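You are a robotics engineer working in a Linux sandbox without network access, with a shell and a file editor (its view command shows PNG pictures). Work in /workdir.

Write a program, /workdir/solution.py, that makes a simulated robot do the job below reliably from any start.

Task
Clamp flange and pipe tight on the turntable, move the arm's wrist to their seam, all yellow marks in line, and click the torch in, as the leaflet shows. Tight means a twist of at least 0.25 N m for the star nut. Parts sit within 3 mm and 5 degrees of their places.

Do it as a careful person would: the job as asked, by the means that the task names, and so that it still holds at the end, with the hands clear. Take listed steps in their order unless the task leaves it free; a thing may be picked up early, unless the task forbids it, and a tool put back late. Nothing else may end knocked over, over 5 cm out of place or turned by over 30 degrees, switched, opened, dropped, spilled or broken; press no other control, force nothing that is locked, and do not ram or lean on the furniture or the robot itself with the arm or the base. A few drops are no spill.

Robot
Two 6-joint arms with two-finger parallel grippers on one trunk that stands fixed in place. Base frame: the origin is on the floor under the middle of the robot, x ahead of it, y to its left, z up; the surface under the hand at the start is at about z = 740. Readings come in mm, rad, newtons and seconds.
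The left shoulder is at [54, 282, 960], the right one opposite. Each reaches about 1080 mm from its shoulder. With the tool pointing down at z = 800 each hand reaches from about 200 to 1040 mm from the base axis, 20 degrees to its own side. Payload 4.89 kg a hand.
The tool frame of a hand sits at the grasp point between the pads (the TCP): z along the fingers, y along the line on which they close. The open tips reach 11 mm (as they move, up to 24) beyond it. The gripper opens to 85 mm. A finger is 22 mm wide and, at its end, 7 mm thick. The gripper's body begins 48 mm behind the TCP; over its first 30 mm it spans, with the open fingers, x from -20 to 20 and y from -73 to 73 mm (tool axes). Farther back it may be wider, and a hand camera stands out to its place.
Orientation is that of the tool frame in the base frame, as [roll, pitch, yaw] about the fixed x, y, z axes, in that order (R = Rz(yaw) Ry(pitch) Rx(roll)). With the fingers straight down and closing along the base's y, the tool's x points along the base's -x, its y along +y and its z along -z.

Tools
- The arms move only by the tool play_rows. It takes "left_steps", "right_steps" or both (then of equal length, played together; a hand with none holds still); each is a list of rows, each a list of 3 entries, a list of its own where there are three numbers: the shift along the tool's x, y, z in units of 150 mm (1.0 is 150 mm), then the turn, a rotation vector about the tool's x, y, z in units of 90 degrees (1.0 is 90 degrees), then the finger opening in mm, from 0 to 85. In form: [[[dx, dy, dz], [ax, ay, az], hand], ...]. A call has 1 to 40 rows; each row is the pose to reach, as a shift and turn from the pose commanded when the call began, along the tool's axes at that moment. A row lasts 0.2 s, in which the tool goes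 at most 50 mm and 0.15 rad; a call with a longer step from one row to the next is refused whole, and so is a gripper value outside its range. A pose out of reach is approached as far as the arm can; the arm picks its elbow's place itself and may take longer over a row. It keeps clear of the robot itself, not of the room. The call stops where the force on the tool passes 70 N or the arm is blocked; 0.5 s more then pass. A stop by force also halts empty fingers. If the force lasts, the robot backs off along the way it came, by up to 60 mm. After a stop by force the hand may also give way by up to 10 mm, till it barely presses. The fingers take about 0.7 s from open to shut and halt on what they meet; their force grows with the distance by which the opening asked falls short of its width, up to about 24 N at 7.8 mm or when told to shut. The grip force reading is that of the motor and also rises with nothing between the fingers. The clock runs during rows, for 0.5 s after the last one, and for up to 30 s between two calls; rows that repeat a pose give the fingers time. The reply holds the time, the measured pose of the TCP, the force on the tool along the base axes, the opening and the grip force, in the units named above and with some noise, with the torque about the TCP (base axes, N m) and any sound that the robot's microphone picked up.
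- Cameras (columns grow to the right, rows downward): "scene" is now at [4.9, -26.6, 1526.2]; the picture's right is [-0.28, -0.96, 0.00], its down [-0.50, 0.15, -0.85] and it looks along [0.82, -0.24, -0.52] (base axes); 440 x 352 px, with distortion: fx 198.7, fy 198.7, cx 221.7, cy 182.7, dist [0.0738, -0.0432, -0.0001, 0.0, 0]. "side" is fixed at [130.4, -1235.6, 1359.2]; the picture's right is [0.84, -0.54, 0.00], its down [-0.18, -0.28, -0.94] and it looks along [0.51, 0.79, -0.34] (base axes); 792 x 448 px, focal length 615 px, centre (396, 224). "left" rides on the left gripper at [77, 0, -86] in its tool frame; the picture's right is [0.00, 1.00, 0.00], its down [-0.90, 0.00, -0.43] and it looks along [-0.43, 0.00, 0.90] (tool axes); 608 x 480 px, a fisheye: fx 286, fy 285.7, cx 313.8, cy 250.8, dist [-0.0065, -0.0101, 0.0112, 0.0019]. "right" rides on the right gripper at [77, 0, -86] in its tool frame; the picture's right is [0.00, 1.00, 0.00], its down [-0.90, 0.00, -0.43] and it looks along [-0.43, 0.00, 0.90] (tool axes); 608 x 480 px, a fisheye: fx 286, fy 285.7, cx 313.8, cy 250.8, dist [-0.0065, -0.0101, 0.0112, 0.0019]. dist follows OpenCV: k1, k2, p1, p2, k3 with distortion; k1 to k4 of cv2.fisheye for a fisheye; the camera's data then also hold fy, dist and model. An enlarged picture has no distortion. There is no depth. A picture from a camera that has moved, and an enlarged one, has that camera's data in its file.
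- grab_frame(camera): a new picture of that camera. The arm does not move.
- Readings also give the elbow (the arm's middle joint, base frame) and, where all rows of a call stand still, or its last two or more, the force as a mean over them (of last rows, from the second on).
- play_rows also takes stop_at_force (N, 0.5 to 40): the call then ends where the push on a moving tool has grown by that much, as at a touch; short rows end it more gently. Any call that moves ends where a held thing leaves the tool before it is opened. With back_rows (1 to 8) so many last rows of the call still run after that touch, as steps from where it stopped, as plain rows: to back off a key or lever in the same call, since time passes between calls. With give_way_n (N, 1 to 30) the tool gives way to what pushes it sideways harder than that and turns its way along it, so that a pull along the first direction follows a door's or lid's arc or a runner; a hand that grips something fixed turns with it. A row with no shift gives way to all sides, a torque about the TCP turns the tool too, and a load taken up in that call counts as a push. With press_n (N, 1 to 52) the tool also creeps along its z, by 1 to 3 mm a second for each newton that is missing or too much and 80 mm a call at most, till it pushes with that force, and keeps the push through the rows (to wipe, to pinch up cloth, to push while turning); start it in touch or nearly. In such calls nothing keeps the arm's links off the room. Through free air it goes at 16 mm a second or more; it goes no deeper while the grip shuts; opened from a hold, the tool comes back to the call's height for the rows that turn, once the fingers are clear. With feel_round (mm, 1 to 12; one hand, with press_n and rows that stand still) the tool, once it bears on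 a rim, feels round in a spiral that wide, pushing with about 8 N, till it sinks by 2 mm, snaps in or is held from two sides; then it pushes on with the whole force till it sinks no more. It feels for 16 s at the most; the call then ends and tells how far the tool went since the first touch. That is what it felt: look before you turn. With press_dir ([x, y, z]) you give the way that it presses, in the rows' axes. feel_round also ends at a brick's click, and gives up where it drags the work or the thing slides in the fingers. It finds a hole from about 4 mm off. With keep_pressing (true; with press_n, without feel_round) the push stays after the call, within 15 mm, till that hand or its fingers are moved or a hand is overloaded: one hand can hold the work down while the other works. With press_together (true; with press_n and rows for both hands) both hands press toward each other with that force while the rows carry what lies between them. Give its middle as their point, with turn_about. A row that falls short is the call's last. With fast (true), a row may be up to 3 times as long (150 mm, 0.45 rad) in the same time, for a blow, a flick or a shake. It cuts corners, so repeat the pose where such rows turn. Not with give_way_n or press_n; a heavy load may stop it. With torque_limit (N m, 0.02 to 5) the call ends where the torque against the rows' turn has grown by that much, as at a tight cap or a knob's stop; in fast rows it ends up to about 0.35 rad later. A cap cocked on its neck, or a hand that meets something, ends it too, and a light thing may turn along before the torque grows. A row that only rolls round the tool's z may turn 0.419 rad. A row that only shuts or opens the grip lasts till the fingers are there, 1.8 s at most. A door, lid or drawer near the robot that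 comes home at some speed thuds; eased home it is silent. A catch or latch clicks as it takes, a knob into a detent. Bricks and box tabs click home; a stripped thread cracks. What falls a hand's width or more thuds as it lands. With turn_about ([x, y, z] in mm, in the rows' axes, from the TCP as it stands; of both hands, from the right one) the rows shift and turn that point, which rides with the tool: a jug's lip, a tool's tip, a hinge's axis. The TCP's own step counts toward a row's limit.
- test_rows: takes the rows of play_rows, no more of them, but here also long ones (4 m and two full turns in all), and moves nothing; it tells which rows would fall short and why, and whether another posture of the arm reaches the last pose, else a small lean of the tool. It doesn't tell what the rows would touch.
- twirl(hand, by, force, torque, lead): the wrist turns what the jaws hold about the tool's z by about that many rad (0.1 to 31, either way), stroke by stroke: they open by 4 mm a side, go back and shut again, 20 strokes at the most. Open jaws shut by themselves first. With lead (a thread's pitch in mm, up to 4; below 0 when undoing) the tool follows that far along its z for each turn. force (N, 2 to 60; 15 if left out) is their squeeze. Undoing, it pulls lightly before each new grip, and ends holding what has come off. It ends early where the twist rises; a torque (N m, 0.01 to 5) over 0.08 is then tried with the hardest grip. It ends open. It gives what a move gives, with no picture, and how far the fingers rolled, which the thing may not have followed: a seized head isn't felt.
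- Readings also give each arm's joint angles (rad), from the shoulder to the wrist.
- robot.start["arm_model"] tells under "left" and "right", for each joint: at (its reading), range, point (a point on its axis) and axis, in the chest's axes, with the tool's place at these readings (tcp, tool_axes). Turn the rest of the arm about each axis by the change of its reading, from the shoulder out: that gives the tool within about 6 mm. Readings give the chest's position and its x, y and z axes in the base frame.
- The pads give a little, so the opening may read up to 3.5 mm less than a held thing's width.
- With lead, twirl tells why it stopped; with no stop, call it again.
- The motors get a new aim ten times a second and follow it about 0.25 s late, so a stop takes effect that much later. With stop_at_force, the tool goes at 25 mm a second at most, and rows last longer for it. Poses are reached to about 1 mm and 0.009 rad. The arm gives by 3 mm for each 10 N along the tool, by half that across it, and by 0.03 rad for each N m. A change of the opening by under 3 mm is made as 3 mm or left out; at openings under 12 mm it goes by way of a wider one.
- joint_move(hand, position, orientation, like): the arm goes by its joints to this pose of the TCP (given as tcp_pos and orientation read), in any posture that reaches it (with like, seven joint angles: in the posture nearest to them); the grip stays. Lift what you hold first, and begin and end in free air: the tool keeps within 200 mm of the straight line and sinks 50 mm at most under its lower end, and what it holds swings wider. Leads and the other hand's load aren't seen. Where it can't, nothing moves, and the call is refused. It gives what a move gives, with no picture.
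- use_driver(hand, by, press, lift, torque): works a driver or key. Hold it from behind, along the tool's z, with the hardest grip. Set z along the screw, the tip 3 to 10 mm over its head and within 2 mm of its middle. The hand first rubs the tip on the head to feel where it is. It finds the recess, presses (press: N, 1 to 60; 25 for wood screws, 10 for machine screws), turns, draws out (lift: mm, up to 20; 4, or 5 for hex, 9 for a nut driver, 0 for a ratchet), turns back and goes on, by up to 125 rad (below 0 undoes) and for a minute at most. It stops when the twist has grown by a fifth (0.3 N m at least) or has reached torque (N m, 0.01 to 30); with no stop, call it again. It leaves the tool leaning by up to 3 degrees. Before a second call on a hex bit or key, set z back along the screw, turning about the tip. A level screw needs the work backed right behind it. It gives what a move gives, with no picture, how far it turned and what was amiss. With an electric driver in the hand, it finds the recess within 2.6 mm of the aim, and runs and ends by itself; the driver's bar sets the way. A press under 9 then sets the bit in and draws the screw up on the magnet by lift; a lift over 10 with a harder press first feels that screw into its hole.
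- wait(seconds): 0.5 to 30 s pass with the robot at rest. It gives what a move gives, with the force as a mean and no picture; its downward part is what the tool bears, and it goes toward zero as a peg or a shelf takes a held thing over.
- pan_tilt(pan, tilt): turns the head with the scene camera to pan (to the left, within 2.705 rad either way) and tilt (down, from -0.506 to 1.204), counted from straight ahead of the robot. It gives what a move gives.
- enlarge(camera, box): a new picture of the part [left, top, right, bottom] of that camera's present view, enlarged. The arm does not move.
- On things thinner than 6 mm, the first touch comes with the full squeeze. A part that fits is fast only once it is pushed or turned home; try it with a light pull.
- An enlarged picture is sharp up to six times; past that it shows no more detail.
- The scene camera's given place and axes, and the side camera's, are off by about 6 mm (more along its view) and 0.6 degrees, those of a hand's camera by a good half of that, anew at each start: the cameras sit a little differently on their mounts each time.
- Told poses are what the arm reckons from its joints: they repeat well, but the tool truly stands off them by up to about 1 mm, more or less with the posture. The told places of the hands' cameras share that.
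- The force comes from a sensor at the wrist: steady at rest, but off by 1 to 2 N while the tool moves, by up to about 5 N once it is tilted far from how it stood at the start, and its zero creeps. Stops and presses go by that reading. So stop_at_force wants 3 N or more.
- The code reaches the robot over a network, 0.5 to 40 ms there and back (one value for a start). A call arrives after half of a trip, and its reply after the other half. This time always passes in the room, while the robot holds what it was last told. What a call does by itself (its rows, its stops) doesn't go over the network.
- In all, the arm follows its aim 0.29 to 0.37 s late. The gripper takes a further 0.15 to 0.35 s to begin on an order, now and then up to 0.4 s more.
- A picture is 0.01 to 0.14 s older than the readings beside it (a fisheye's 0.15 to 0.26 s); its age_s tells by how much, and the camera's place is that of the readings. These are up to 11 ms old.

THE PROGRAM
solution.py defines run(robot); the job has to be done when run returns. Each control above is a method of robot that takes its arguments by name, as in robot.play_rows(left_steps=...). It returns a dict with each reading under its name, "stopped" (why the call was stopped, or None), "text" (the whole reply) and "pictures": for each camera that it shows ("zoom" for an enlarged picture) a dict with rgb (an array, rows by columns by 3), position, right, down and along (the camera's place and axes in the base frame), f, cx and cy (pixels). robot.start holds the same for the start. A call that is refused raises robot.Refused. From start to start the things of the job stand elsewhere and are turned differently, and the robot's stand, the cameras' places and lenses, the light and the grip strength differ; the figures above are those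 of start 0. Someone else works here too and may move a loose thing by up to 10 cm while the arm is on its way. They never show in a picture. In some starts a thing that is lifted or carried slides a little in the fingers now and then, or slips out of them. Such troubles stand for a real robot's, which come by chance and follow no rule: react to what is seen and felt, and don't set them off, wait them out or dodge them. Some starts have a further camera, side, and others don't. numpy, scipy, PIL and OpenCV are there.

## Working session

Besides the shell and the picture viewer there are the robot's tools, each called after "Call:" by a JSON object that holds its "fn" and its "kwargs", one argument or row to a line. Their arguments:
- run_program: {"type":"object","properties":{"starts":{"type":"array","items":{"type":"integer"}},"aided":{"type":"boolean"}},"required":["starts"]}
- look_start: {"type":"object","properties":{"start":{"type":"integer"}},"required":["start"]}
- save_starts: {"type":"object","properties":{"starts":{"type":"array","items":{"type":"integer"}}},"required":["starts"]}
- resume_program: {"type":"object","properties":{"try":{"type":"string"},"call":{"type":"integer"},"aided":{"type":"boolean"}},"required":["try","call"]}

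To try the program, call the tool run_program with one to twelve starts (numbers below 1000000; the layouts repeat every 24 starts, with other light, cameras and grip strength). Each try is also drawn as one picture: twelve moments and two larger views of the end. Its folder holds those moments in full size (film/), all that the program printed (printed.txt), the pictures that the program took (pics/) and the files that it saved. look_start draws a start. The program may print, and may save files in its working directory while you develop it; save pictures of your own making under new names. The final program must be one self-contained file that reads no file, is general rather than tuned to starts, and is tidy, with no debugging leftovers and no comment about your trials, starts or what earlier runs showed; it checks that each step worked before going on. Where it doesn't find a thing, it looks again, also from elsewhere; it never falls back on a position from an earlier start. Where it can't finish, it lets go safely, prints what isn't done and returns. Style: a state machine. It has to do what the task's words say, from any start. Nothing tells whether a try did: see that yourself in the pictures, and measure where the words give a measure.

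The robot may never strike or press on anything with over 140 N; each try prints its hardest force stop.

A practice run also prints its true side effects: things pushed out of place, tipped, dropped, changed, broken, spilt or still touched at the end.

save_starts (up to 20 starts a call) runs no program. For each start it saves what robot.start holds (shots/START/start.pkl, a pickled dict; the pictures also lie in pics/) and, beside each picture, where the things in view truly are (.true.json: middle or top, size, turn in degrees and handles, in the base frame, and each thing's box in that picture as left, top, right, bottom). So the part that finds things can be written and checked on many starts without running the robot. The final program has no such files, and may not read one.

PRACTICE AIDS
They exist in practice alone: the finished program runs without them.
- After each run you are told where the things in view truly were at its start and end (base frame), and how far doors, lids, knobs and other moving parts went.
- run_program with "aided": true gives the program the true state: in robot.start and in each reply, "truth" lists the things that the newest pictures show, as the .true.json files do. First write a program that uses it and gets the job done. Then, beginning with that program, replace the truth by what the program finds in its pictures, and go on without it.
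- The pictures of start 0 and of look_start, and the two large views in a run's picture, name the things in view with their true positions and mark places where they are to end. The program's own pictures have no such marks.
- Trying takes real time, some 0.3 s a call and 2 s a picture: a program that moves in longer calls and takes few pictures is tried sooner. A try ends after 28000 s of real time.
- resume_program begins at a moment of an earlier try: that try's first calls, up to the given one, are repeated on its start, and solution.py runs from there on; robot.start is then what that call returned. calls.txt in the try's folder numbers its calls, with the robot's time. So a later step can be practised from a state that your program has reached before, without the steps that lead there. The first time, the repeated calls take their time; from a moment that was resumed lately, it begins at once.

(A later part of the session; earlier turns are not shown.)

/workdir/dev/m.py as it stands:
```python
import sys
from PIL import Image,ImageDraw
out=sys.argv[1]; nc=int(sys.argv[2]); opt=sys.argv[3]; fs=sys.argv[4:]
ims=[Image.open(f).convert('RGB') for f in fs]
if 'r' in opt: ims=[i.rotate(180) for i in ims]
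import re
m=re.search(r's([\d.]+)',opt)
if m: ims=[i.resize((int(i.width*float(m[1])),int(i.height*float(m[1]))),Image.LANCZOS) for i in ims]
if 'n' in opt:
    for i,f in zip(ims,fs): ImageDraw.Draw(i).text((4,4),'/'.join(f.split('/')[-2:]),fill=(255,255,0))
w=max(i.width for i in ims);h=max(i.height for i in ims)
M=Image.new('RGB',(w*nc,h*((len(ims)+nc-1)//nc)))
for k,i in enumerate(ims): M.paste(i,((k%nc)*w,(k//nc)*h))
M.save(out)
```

```bash
cd /workdir; d=$(ls -d runs/* | tail -1); python3 dev/m.py my/a.png 4 ns0.7 $d/steel?.png $d/pipe*0.png $d/pipe*1.png $d/brass?.png $d/star*0.png $d/s0.png; cut -c1-230 $d/printed.txt | sed -e 's/ T \[[^]]*\]//' -e "s/'size[^]]*\], //" ; tail -3 $d/calls.txt
```

```text
  20.2 r move [ 820.9 -129.8  857.1] [ 0.2 -0.2 -0. ] F [ 2.7 -1.   2. ] op 26.4 23.8 
  21.8 r move [ 821.  -129.8  857.2] [ 0.2 -0.1 -0. ] F [ 0.1 -0.3 -0.2] op 42.0 0.0 
  23.0 r move [ 819.3 -129.7  939.7] [ 0.2 -0.1 -0. ] F [ 0.2 -0.2 -0.7] op 42.0 0.1 
{'name': 'copper mandrel', 'centre': [820.0, -130.0, 825.0], 'yaw': -99.0, 'tilt': 0, 'foot_top_z': [807.0, 843.0]}
  24.9 r move [799.5  29.5 938.9] [-0.3  0.1 -0. ] F [-0.4  0.1 -0.7] op 42.0 0.1 
  26.1 r move [850.9  43.4 833.4] [0.2 0.  0. ] F [0.  0.3 0. ] op 80.0 0.0 
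(np.float64(808.3046708502229), np.float64(21.966658322124808))
  27.4 r move [850.5  43.1 771.1] [0.2 0.  0. ] F [ 0.7 -0.1  0. ] op 80.0 0.1 
  28.4 r move [851.4  42.7 762.6] [-0.3  0.1 -0. ] F [0.1 0.2 0.2] op 80.0 0.1 
  30.4 r move [851.2  42.9 762.5] [-0.3  0.1 -0. ] F [ 0.1  0.3 -0.1] op 57.6 24.0 
  31.8 r move [851.4  42.2 827.3] [-0.3  0.1 -0. ] F [ 0.   0.5 -2.7] op 57.6 23.7 
{'name': 'steel flange', 'centre': [851.0, 42.0, 811.0], 'yaw': 94.0, 'tilt': 0, 'foot_top_z': [805.0, 817.0]}
  32.8 r move [849.3  41.9 864.4] [-0.1 -0.3  0. ] F [ 0.   0.1 -1.8] op 57.6 23.4 right hand out of reach, approached as far as the arm can: row 2 (row 2: joint 3 at its end (1 is at the shoulder); short by
  35.0 r move [823.3 -90.7 919. ] [ 4.2 -1.1  1.5] F [ 0.8  5.6 -2. ] op 57.6 23.5 stops so far: 1, the hardest at 73 N stopped in row 6 (right hand): the force on the tool passed its limit at 73 N (the read
{'name': 'steel flange', 'centre': [824.0, -90.0, 903.0], 'yaw': 96.0, 'tilt': 5, 'foot_top_z': [894.0, 912.0]}
  36.5 r move [823.9 -90.4 916.4] [ 3.5 -1.   1.4] F [-0.2  1.8 -1.9] op 57.6 23.7 stops so far: 1, the hardest at 73 N stopped in row 3 (right hand): the force on the tool changed by as much as was asked; the
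  37.7 r move [824.5 -91.5 917.6] [ 3.  -1.   1.6] F [-0.1  2.3 -0.5] op 72.8 0.6 heard: thud stops so far: 1, the hardest at 73 N
  38.7 r move [ 820.5 -130.7  940.7] [-0.1 -0.1 -0.1] F [ 0.   0.9 -0.4] op 72.4 0.1 stops so far: 1, the hardest at 73 N
{'name': 'steel flange', 'centre': [790.0, 40.0, 746.0], 'yaw': -134.0, 'tilt': 0, 'foot_top_z': [740.0, 752.0]}
  40.8 r move [721.1  49.7 939.9] [-0.3 -0.2 -0.1] F [ 0.2  0.  -0.1] op 72.4 0.0 stops so far: 1, the hardest at 73 N
  42.0 r move [717.   57.5 855.2] [-0.1  0.3 -0.1] F [-0.1  0.3 -0.2] op 56.4 0.2 stops so far: 1, the hardest at 73 N
(np.float64(705.7789378210188), np.float64(26.548600604288975))
  43.3 r move [718.1  58.3 793. ] [-0.1  0.3 -0.1] F [-0.2  0.1 -0.3] op 56.4 0.1 stops so far: 1, the hardest at 73 N
  44.3 r move [718.   57.3 785.4] [ 0.3 -0.3  0.4] F [-0.1  0.2 -0.2] op 56.4 0.1 stops so far: 1, the hardest at 73 N
  45.7 r move [718.   57.3 785. ] [ 0.2 -0.3  0.4] F [-0.1  0.3  0.3] op 33.2 24.1 stops so far: 1, the hardest at 73 N
  47.1 r move [718.   57.  850.2] [ 0.3 -0.3  0.4] F [-0.1  0.3 -1.7] op 33.2 23.4 stops so far: 1, the hardest at 73 N
{'name': 'pipe stub', 'centre': [718.0, 57.0, 830.0], 'yaw': -52.0, 'tilt': 0, 'foot_top_z': [805.0, 855.0]}
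  50.1 r move [ 820.3 -129.3  961.8] [-0.1 -0.1 -0.1] F [ 0.5  0.6 -1.5] op 33.2 23.9 stops so far: 1, the hardest at 73 N
  51.1 r move [ 820.3 -129.4  950. ] [-0.1 -0.1 -0.1] F [ 0.   0.6 -1. ] op 33.2 23.9 stops so far: 1, the hardest at 73 N
{'name': 'pipe stub', 'centre': [820.0, -130.0, 930.0], 'yaw': -52.0, 'tilt': 0, 'foot_top_z': [905.0, 955.0]}
  55.4 r move [ 819.7 -130.2  870. ] [ 0.  -0.2 -0.1] F [ 1.5  2.2 -1.3] op 33.2 24.3 stops so far: 1, the hardest at 73 N
  56.6 r move [ 819.7 -130.2  870.1] [ 0.  -0.2 -0.1] F [ 0.5  0.8 -0.5] op 48.0 0.1 stops so far: 1, the hardest at 73 N
  57.6 r move [ 819.7 -129.9  940.3] [ 0.2  0.3 -0.1] F [ 0.  -0.3 -0.6] op 48.0 0.0 stops so far: 1, the hardest at 73 N
{'name': 'pipe stub', 'centre': [820.0, -130.0, 840.0], 'yaw': -54.0, 'tilt': 0, 'foot_top_z': [815.0, 865.0]}
  59.9 r move [ 650.2 -300.3  999.9] [ 0.3  0.2 -0.1] F [ 0.4  0.6 -0.3] op 48.0 0.0 stops so far: 1, the hardest at 73 N
  62.7 l move [799.4 199.5 950.1] [ 0.  -0.  -0.1] F [ 0.3 -0.3 -0.2] op 85.2 0.0 stops so far: 1, the hardest at 73 N
  65.6 l move [975.   43.9 837.3] [ -4.8 -23.9 -22.2] F [ 0.6 -0.3 -0.5] op 62.4 0.2 stops so far: 1, the hardest at 73 N
(np.float64(789.6762504673958), np.float64(7.883039654552515))
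  67.0 l move [975.5  43.6 774.6] [ -4.8 -23.9 -22.2] F [ 1.1 -0.1  0. ] op 62.4 0.0 stops so far: 1, the hardest at 73 N
  68.8 l move [974.3  42.1 766.7] [ -4.7 -23.3 -21.7] F [ 1.5 -0.4 -0.1] op 62.4 0.0 stops so far: 1, the hardest at 73 N
  70.8 l move [974.3  42.1 766.9] [ -4.8 -23.4 -21.7] F [ 1.3 -0.4  1.4] op 39.6 23.8 stops so far: 1, the hardest at 73 N
  72.2 l move [973.8  41.6 831.3] [ -4.7 -23.4 -21.7] F [ 1.4 -0.3 -1.4] op 39.6 24.0 stops so far: 1, the hardest at 73 N
{'name': 'brass clamp washer', 'centre': [982.0, 38.0, 809.0], 'yaw': -174.0, 'tilt': 0, 'foot_top_z': [804.0, 814.0]}
  74.7 l move [711.    6.  830.3] [ -6.5 -23.3 -32.1] F [ 1.5 -0.2 -1.3] op 39.6 23.9 stops so far: 1, the hardest at 73 N
  75.9 l move [712.    7.  770.7] [ -6.6 -23.3 -32.2] F [ 1.1 -0.2 -0.7] op 39.6 23.9 stops so far: 1, the hardest at 73 N
  77.1 l move [711.7   4.5 766.8] [ -6.6 -23.3 -32.1] F [0.9 0.2 0.7] op 39.6 23.6 stops so far: 1, the hardest at 73 N stopped in row 3 (left hand): the force on the tool changed by as much as was asked; the
  78.5 l move [711.9   5.9 766.7] [ -6.6 -23.3 -32.1] F [ 0.8 -0.   0.1] op 56.0 0.0 stops so far: 1, the hardest at 73 N
  79.5 l move [711.7   5.9 846. ] [ -6.6 -23.3 -32.1] F [ 1.7 -0.4 -0.6] op 56.0 0.1 stops so far: 1, the hardest at 73 N
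{'name': 'brass clamp washer', 'centre': [719.0, 1.0, 745.0], 'yaw': 175.0, 'tilt': 0, 'foot_top_z': [740.0, 750.0]}
  81.5 l move [796.6 249.3 835.1] [-0.4  0.2 -0.2] F [-0.2 -0.7  0.8] op 59.2 0.0 stops so far: 1, the hardest at 73 N
(np.float64(645.5744889533664), np.float64(-2.8264811151490923))
  82.8 l move [796.9 249.6 773.2] [-0.3  0.1 -0.3] F [0.4 0.4 0.6] op 59.2 0.1 stops so far: 1, the hardest at 73 N
  83.8 l move [795.6 250.  765.3] [ 0.2 -0.1  0.2] F [ 0.  -0.3  0.6] op 59.2 0.0 stops so far: 1, the hardest at 73 N
  85.0 l move [795.6 249.9 765.4] [ 0.1 -0.1  0.2] F [-0.2 -0.4  0.6] op 38.8 23.9 stops so far: 1, the hardest at 73 N
  86.4 l move [795.6 249.9 830.5] [ 0.2 -0.1  0.2] F [ 0.3 -0.2  0. ] op 38.8 23.2 stops so far: 1, the hardest at 73 N
{'name': 'star nut', 'centre': [796.0, 250.0, 821.0], 'yaw': -110.0, 'tilt': 0, 'foot_top_z': [805.0, 836.0]}
  88.2 l move [720.1  90.  829.9] [-0.1 -0.1  0.1] F [ 0.3 -0.5 -0.2] op 38.8 23.8 stops so far: 1, the hardest at 73 N
  89.4 l move [720.3  90.  771.1] [-0.2 -0.1  0.1] F [-0.1 -0.4  0.4] op 38.8 24.5 stops so far: 1, the hardest at 73 N
  91.1 l move [720.2  90.1 765.1] [ 0.3 -0.2 -0.3] F [-0.2 -0.1  1.1] op 38.8 23.9 stops so far: 1, the hardest at 73 N stopped in row 3 (left hand): the force on the tool changed by as much as was asked; th
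  92.5 l move [720.2  90.1 765.1] [ 0.3 -0.2 -0.3] F [ 0.  -0.3  0.6] op 53.2 0.0 stops so far: 1, the hardest at 73 N
  93.5 l move [719.6  90.4 844.9] [ 0.3 -0.2 -0.3] F [0.2 0.  0. ] op 53.2 0.1 stops so far: 1, the hardest at 73 N
{'name': 'star nut', 'centre': [720.0, 90.0, 755.0], 'yaw': -111.0, 'tilt': 0, 'foot_top_z': [740.0, 770.0]}
  96.4 l move [ 499.9  419.2 1000.4] [-0.2 -0.2  0.2] F [ 0.5 -0.8  0.2] op 53.2 0.0 stops so far: 1, the hardest at 73 N
  99.4 r move [700.3  -1.1 950.1] [ 0.2  0.3 -0.1] F [ 0.   0.3 -0.6] op 48.0 0.0 stops so far: 1, the hardest at 73 N
 101.5 r move [719.6  -0.1 834.8] [-0.   0.1 -0.1] F [ 0.1  0.5 -0.5] op 62.0 0.0 stops so far: 1, the hardest at 73 N
(np.float64(672.7520905256625), np.float64(22.64559558311328))
 102.7 r move [720.4  -0.1 772.6] [-0.   0.1 -0.1] F [ 0.2  0.2 -0.2] op 62.0 0.0 stops so far: 1, the hardest at 73 N
 103.7 r move [719.2   0.2 765.1] [-0.   0.1 -0.1] F [0.1 0.3 0. ] op 62.0 0.2 stops so far: 1, the hardest at 73 N
 105.7 r move [719.    0.2 764.3] [-0.   0.1  0.1] F [ 0.3 -0.   0.2] op 39.6 23.6 stops so far: 1, the hardest at 73 N
 107.1 r move [719.1   0.1 829.7] [-0.   0.1  0.1] F [ 0.2  0.3 -1.8] op 39.6 23.6 stops so far: 1, the hardest at 73 N
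{'name': 'brass clamp washer', 'centre': [719.0, 0.0, 811.0], 'yaw': 175.0, 'tilt': 0, 'foot_top_z': [806.0, 816.0]}
 109.8 r move [ 820.2 -129.8  940.8] [-0.  -0.4  0.1] F [ 0.2  0.2 -1.7] op 39.6 23.7 stops so far: 1, the hardest at 73 N
 110.8 r move [ 820.3 -129.8  929.8] [0.1 0.  0.1] F [ 0.6  0.5 -0.9] op 39.6 23.7 stops so far: 1, the hardest at 73 N
{'name': 'brass clamp washer', 'centre': [821.0, -130.0, 910.0], 'yaw': 175.0, 'tilt': 0, 'foot_top_z': [905.0, 915.0]}
 112.9 r move [ 819.9 -129.7  899.9] [0.1 0.1 0.1] F [ 0.1  0.5 -0.8] op 39.6 24.3 stops so far: 1, the hardest at 73 N
 114.1 r move [ 819.9 -129.7  899.9] [0.1 0.  0.1] F [ 0.1  0.4 -0.1] op 54.4 0.1 stops so far: 1, the hardest at 73 N
 115.1 r move [ 819.4 -130.   940. ] [0.1 0.  0.1] F [ 0.1  0.3 -0.9] op 54.4 0.1 stops so far: 1, the hardest at 73 N
{'name': 'brass clamp washer', 'centre': [820.0, -130.0, 870.0], 'yaw': 174.0, 'tilt': 0, 'foot_top_z': [865.0, 875.0]}
 117.5 r move [720.9  90.1 939.2] [-0.  -0.   0.1] F [ 0.2  0.  -0.6] op 54.0 0.1 stops so far: 1, the hardest at 73 N
 119.3 r move [720.3  89.4 837.6] [-0.  -0.   0.1] F [-0.2  0.5  0.1] op 59.2 0.0 stops so far: 1, the hardest at 73 N
(np.float64(725.2904085240827), np.float64(28.484130052592768))
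 120.5 r move [719.9  90.4 775.4] [-0.   0.  -0.4] F [ 0.1  0.5 -0.1] op 59.2 0.0 stops so far: 1, the hardest at 73 N
 121.5 r move [719.8  90.5 767.1] [0.1 0.  0.1] F [-0.1  0.6 -0.1] op 59.2 0.0 stops so far: 1, the hardest at 73 N
 123.5 r move [719.7  90.4 767.5] [0.1 0.  0.1] F [-0.3  0.6 -0.1] op 38.8 23.6 stops so far: 1, the hardest at 73 N
 124.9 r move [719.6  90.4 832.2] [0.1 0.  0.1] F [ 0.1  0.3 -0.9] op 38.8 23.8 stops so far: 1, the hardest at 73 N
{'name': 'star nut', 'centre': [720.0, 90.0, 820.0], 'yaw': -110.0, 'tilt': 0, 'foot_top_z': [805.0, 835.0]}
 128.1 r move [ 820.7 -130.3  944.4] [0.1 0.  0.2] F [ 0.1  0.8 -1. ] op 38.8 24.2 stops so far: 1, the hardest at 73 N
 129.1 r move [ 819.9 -130.5  931.8] [0.1 0.  0.1] F [ 0.2  0.2 -0.8] op 38.8 24.4 stops so far: 1, the hardest at 73 N
{'name': 'star nut', 'centre': [821.0, -131.0, 920.0], 'yaw': -110.0, 'tilt': 0, 'foot_top_z': [904.0, 935.0]}
 130.8 r move [ 819.1 -129.9  923.4] [-0.  -0.   0.2] F [-3.4  1.   0.6] op 38.8 24.1 stops so far: 1, the hardest at 73 N stopped in row 4 (right hand): the force on the tool changed by as much as was aske
{'name': 'star nut', 'centre': [820.0, -130.0, 911.0], 'yaw': -110.0, 'tilt': 0, 'foot_top_z': [896.0, 926.0]}
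101 130.8 s play_rows
102 130.8 s grab_frame
103 130.8 s enlarge
```

View /workdir/my/a.png

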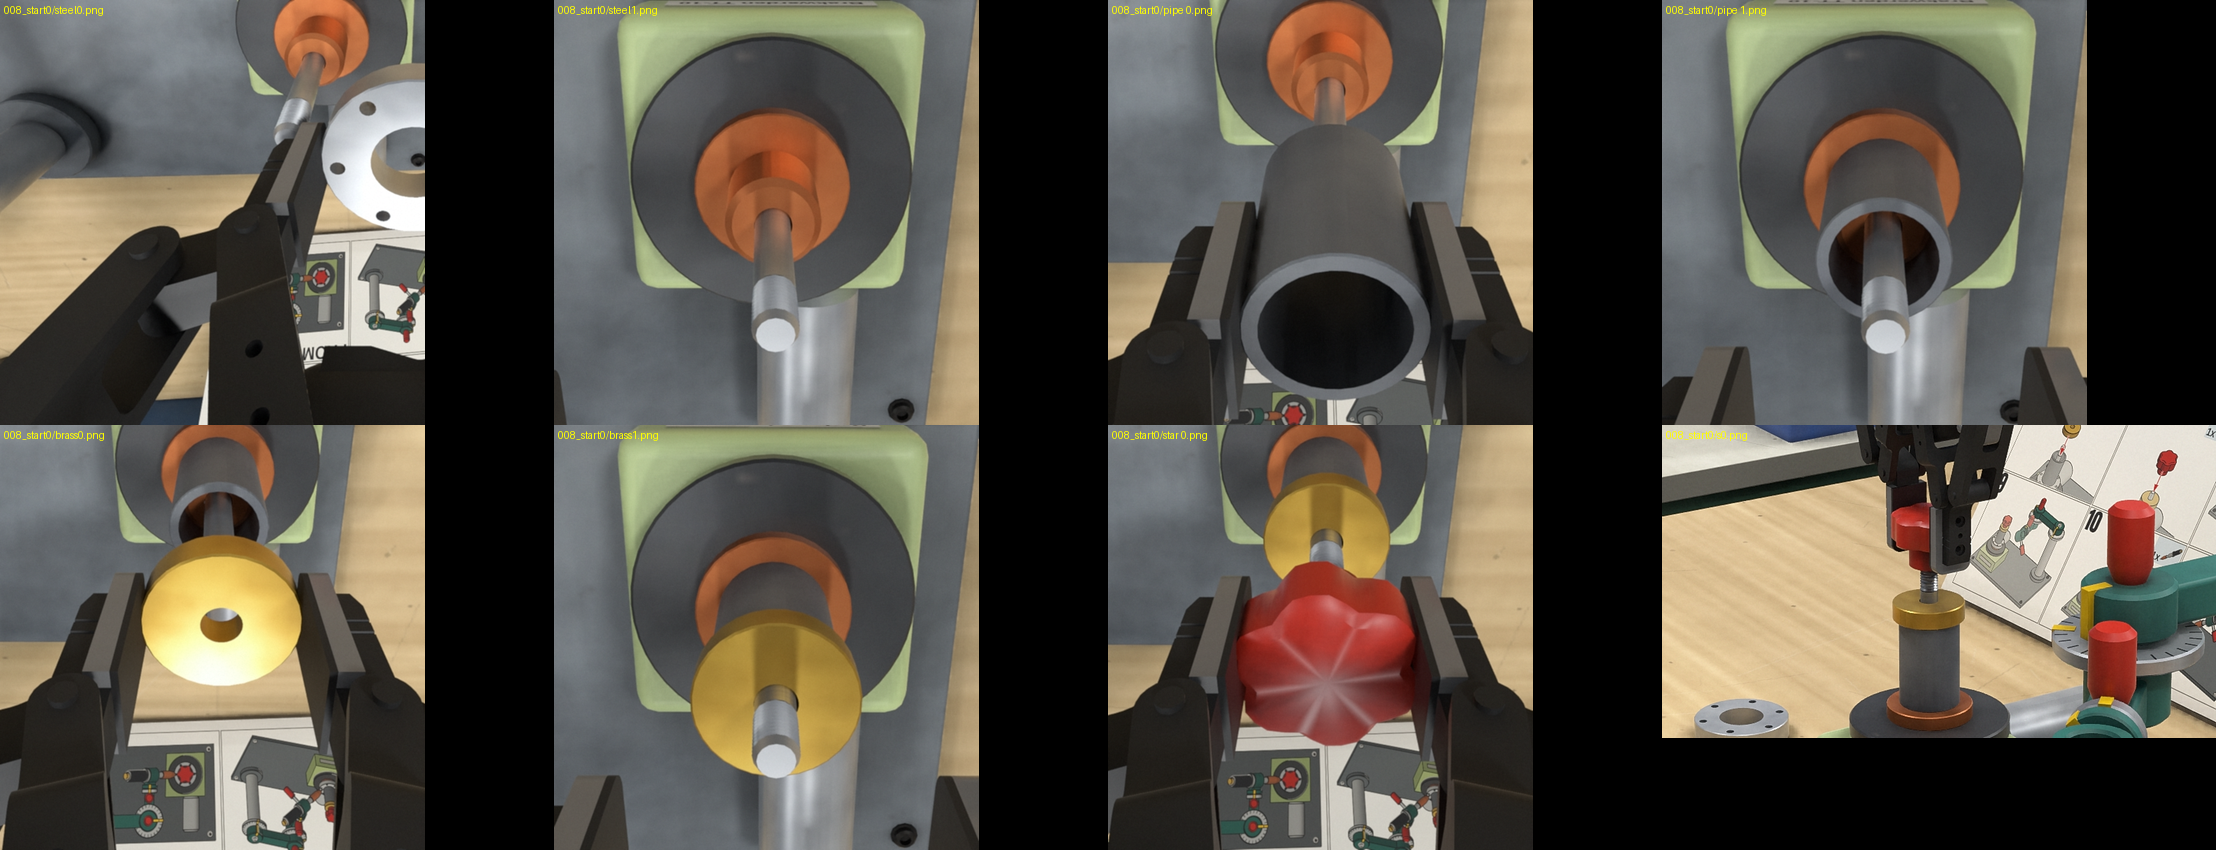

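```bash
cd /workdir && ls -la . dev runs my | head -120 && cat dev/core0.py && cat dev/e3.py
```

```text
.:
total 48
drwxr-xr-x  8 agent agent 4096 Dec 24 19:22 .
drwxr-xr-x 22 root  root  4096 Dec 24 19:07 ..
drwxr-xr-x  2 agent agent 4096 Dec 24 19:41 dev
-rw-r--r--  1 agent agent  577 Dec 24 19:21 lst.py
-rw-r--r--  1 agent agent  534 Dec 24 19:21 mont.py
drwxr-xr-x  2 agent agent 4096 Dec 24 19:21 my
drwxr-xr-x  2 agent agent 4096 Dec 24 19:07 pics
drwxr-xr-x  9 agent agent 4096 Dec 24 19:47 runs
drwxr-xr-x 22 agent agent 4096 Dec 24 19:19 shots
-rw-r--r--  1 agent agent 7486 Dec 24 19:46 solution.py
drwxr-xr-x  3 agent agent 4096 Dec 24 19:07 start0

dev:
total 80
drwxr-xr-x 2 agent agent 4096 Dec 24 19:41 .
drwxr-xr-x 8 agent agent 4096 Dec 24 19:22 ..
-rw-r--r-- 1 agent agent 2278 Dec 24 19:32 ba.py
-rw-r--r-- 1 agent agent 2397 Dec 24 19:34 ba2.py
-rw-r--r-- 1 agent agent 5261 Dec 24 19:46 core0.py
-rw-r--r-- 1 agent agent 1324 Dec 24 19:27 e1.py
-rw-r--r-- 1 agent agent 1355 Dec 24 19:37 e2.py
-rw-r--r-- 1 agent agent 2225 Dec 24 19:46 e3.py
-rw-r--r-- 1 agent agent 4642 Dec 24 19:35 fit0.py
-rw-r--r-- 1 agent agent 4271 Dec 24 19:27 lib0.py
-rw-r--r-- 1 agent agent  647 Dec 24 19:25 m.py
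-rw-r--r-- 1 agent agent 1763 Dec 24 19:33 ortho.py
-rw-r--r-- 1 agent agent  812 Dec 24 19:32 t1.py
-rw-r--r-- 1 agent agent  405 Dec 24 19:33 t2.py
-rw-r--r-- 1 agent agent 2007 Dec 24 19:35 t3.py
-rw-r--r-- 1 agent agent  360 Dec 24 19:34 t4.py
-rw-r--r-- 1 agent agent 1272 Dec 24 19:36 t5.py

my:
total 4172
drwxr-xr-x 2 agent agent    4096 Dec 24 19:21 .
drwxr-xr-x 8 agent agent    4096 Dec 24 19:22 ..
-rw-r--r-- 1 agent agent 1802324 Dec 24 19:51 a.png
-rw-r--r-- 1 agent agent 1278318 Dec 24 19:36 b.png
-rw-r--r-- 1 agent agent 1174897 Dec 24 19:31 c.png

runs:
total 36
drwxr-xr-x 9 agent agent 4096 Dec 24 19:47 .
drwxr-xr-x 8 agent agent 4096 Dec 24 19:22 ..
drwxr-xr-x 4 agent agent 4096 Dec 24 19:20 002_start0
drwxr-xr-x 4 agent agent 4096 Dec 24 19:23 003_start0
drwxr-xr-x 4 agent agent 4096 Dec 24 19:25 004_start0
drwxr-xr-x 4 agent agent 4096 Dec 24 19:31 005_start0
drwxr-xr-x 4 agent agent 4096 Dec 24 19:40 006_start0
drwxr-xr-x 4 agent agent 4096 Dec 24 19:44 007_start0
drwxr-xr-x 4 agent agent 4096 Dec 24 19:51 008_start0
import numpy as np, time, pickle, cv2
from PIL import Image
from scipy.spatial.transform import Rotation
np.set_printoptions(precision=1,suppress=True,linewidth=200)
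X,Y,Z=np.eye(3)
DOWN=np.diag([-1.,1,-1])
CAM_AXES=np.array([[0,1,0],[-.9026,0,-.4305],[-.4305,0,.9026]]).T
CAM_AT=np.array([76.7,0,-86.])
def unit(v): v=np.asarray(v,float); return v/np.linalg.norm(v,axis=-1,keepdims=True)
def turn(axis,deg): return Rotation.from_rotvec(unit(axis)*np.radians(deg)).as_matrix()
def tip(w): return np.interp(w,[0,15,27,40,58,70,85],[24.4,24.7,24,22.7,19.7,16.5,11.2])
def project(p,P):
    P=np.atleast_2d(np.array(P,float))-p['position']
    x,y,z=P@p['right'],P@p['down'],P@p['along']
    if p.get('model')=='fisheye':
        r=np.hypot(x,y)+1e-9; th=np.arctan2(r,z); k=p['dist']
        td=th*(1+k[0]*th**2+k[1]*th**4+k[2]*th**6+k[3]*th**8)
        return np.c_[p['cx']+p['f']*td*x/r,p['cy']+p['fy']*td*y/r]
    return np.c_[p['cx']+p['f']*x/z,p['cy']+p['f']*y/z]
class Hand:
    def __init__(s,robot,side):
        s.robot,s.side=robot,side; s.read(robot.start); s.aim=(s.p,s.R); s.grip=min(85,s.opening) if s.gf<3 else 0
        s.lens=dict(model='fisheye',f=286.,fy=285.7,cx=313.8,cy=250.8,dist=[-0.0065,-0.0101,0.0112,0.0019])
    def read(s,r):
        s.r=r; h=s.side
        s.p=np.array(r[h+'_tcp_pos'],float); s.R=Rotation.from_euler('xyz',r[h+'_orientation']).as_matrix()
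        s.opening=r[h+'_opening']; s.gf=r[h+'_grip_force']; s.F=np.array(r.get(h+'_mean force',r[h+'_wrist_force'])); s.T=np.array(r[h+'_wrist_torque'])
        return r
    def log(s,tag):
        r=s.r; extra=[l for l in r['text'].split('\n') if not l.startswith(('left','right_','right joints','chest','head','time_s'))]
        print(f"{r['time_s']:6.1f} {s.side[0]} {tag}",s.p,np.degrees(Rotation.from_matrix(s.R@DOWN).as_rotvec()),'F',s.F,'T',np.round(s.T,2).tolist(),'op',s.opening,s.gf,' '.join(extra)[:260])
    def play(s,way,grip=None,step=40,swing=.13,hold=0,**kw):
        if grip is not None: s.grip=grip
        poses=[]; p0,R0=s.aim
        for p,R in way:
            p=p0 if p is None else np.array(p,float); R=R0 if R is None else R
            rv=Rotation.from_matrix(R0.T@R).as_rotvec(); n=max(1,int(np.ceil(max(np.linalg.norm(p-p0)/step,np.linalg.norm(rv)/swing))))
            poses+=[(p0+(p-p0)*k/n,R0@Rotation.from_rotvec(rv*k/n).as_matrix()) for k in range(1,n+1)]; p0,R0=p,R
        poses+=[poses[-1]]*hold
        for i in range(0,len(poses),40):
            p0,R0=s.aim; part=poses[i:i+40]
            rows=[[(R0.T@(p-p0)/150).tolist(),(Rotation.from_matrix(R0.T@R).as_rotvec()/(np.pi/2)).tolist(),float(s.grip)] for p,R in part]
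            r=s.read(s.robot.play_rows(**{s.side+'_steps':rows},**kw))
            p,R=part[-1]; err=s.p-p; d=p-p0
            if r['stopped'] or 'press_n' in kw or 'give_way_n' in kw or np.linalg.norm(err)>2.5: s.aim=(s.p,s.R)
            else:
                steps=[q[0]-o[0] for o,q in zip([(p0,R0)]+part,part) if np.linalg.norm(q[0]-o[0])>.5]
                if steps and np.allclose(R,R0,atol=.006):
                    d=unit(steps[-1]); s.aim=(p+err-d*(err@d),s.R)
                else: s.aim=(p,R)
            if r['stopped']: break
        s.log('move'); return r
    def move(s,p=None,R=None,**kw): return s.play([(p,R)],**kw)
    def by(s,d,**kw): return s.move(s.aim[0]+np.array(d,float),**kw)
    def wait(s,t=.5): s.read(s.robot.wait(seconds=t)); s.log('wait')
    def call(s,name,**kw):
        s.read(getattr(s.robot,name)(hand=s.side,**kw)); s.aim=(s.p,s.R); s.log(name); return s.r
    def save(s,name,p):
        p=dict(p); p['tool']=(s.p,s.R); Image.fromarray(p['rgb']).save(name+'.png'); pickle.dump(p,open(name+'.pkl','wb'))
    def grab(s,name=None):
        r=s.robot.grab_frame(camera=s.side)
        if name: s.save(name,r['pictures'][s.side])
        return {t['name']:t for t in r.get('truth',[])}
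    def zoom(s,target,half,name):
        A=s.R@CAM_AXES; c=dict(s.lens,position=s.p+s.R@CAM_AT,right=A[:,0],down=A[:,1],along=A[:,2])
        u=project(c,target)[0]; w=max(51,286*half/np.linalg.norm(np.array(target)-c['position'])); u=np.clip(u,[w,w],[608-w,480-w])
        r=s.robot.enlarge(camera=s.side,box=[int(u[0]-w),int(u[1]-w),int(u[0]+w),int(u[1]+w)]); s.save(name,r['pictures']['zoom'])
        return {t['name']:t for t in r.get('truth',[])}
def side_zoom(robot,target,half,name):
    c=SIDE[0] if SIDE else robot.grab_frame(camera='side')['pictures']['side']; SIDE[:]=[c]
    u=project(c,target)[0]; w=max(38,c['f']*half/np.linalg.norm(np.array(target)-c['position']))
    r=robot.enlarge(camera='side',box=[int(u[0]-w*1.77),int(u[1]-w),int(u[0]+w*1.77),int(u[1]+w)]); Image.fromarray(r['pictures']['zoom']['rgb']).save(name+'.png')
    return {t['name']:t for t in r.get('truth',[])}
SIDE=[]

def stretch(side,p,R):
    sg=1 if side=='right' else -1
    v=np.array(p)-242*R[:,2]-[60,-420*sg,960]; az=np.arctan2(v[1],v[0])-np.arcsin(sg*133.5/np.hypot(*v[:2]))
    n=np.array([-np.sin(az),np.cos(az),0]); a5=unit(np.cross(R[:,2],n))
    return np.linalg.norm(v-99.7*a5-sg*133.5*n), np.degrees(np.arctan2(a5@R[:,1],-a5@R[:,0]))
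def outward(side,p,tilt):
    sg=1 if side=='right' else -1
    az=np.degrees(np.arctan2(p[1]+420*sg,p[0]-60))
    return turn(Z,az)@turn(Y,-tilt)@DOWN
STUD=np.array([820,-130,740.])
def pick(h,name,guess,width,low,tilt=0):
    c=np.array([guess[0],guess[1],740.])
    for k in range(3):
        R=outward(h.side,c,tilt) if tilt else DOWN
        g=c+Z*(low+11*np.sin(np.radians(tilt)))-R[:,2]*tip(width)
        h.move(g+Z*70,R,grip=min(85,width+22))
        t=h.grab()[name]; n=np.array([*t['centre'][:2],740.])
        if np.linalg.norm(n-c)<3: break
        c=n
    print(stretch(h.side,g,R))
    h.move(g+Z*8,R,step=25); h.move(g,R,step=5,stop_at_force=5)
    h.move(grip=0); h.by(Z*65,step=20); print(h.grab().get(name))
    return R.T@(g-c)
def stack(R,name,up,seat,width):
    R.play([([*R.aim[0][:2],740+161+up+15],None),(STUD+Z*(161+up+15),DOWN)],step=30)
    R.move(STUD+Z*(161+up+4),DOWN,hold=1)
    print(R.zoom(STUD+Z*175,45,name[:5]+'0').get(name))
    R.move(STUD+Z*(seat+up),DOWN,step=5,stop_at_force=8)
    if width:
        R.move(grip=width+14); R.move(STUD+Z*200,DOWN); print(R.zoom(STUD+Z*100,55,name[:5]+'1').get(name))
def run(robot):
    L,R=Hand(robot,'left'),Hand(robot,'right')
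    up=26+tip(27)
    R.move(STUD+Z*(67+up-2),DOWN,step=5,stop_at_force=8)
    R.move(grip=42); R.move(STUD+Z*200,DOWN); print(R.zoom(STUD+Z*100,55,'man1').get('copper mandrel'))
    R.move([800,30,940])
    pick(R,'steel flange',(851,43),58,3); stack(R,'steel flange',3+tip(58),92,58)
    R.move([720,50,940])
    pick(R,'pipe stub',(718,58),34,22); stack(R,'pipe stub',22+tip(34),85,34)
    R.move([650,-300,1000])
    L.move([800,200,950],DOWN)
    for name,at,w,low,tilt,to in(('brass clamp washer',(983,39),40,1,24,(720,0,740)),('star nut',(796,250),37,3,0,(720,90,740))):
        off=pick(L,name,at,w,low,tilt)
        Rt=outward('left',to,tilt) if tilt else DOWN
        g=np.array(to)+Rt@off
        L.move(g+Z*65,Rt,step=30); L.move(g+Z*5,Rt,step=20); L.move(g-Z*3,Rt,step=3,stop_at_force=4); L.move(grip=w+16); L.by(Z*80); print(L.grab().get(name))
    L.move([500,420,1000],DOWN)
    R.move([700,0,950])
    pick(R,'brass clamp washer',(720,0),40,2); stack(R,'brass clamp washer',2+tip(40),135,40)
    R.move([720,90,940])
    pick(R,'star nut',(720,90),37,4); stack(R,'star nut',4+tip(37),150,0)
    print(side_zoom(robot,STUD+Z*150,60,'s0').get('star nut'))
```

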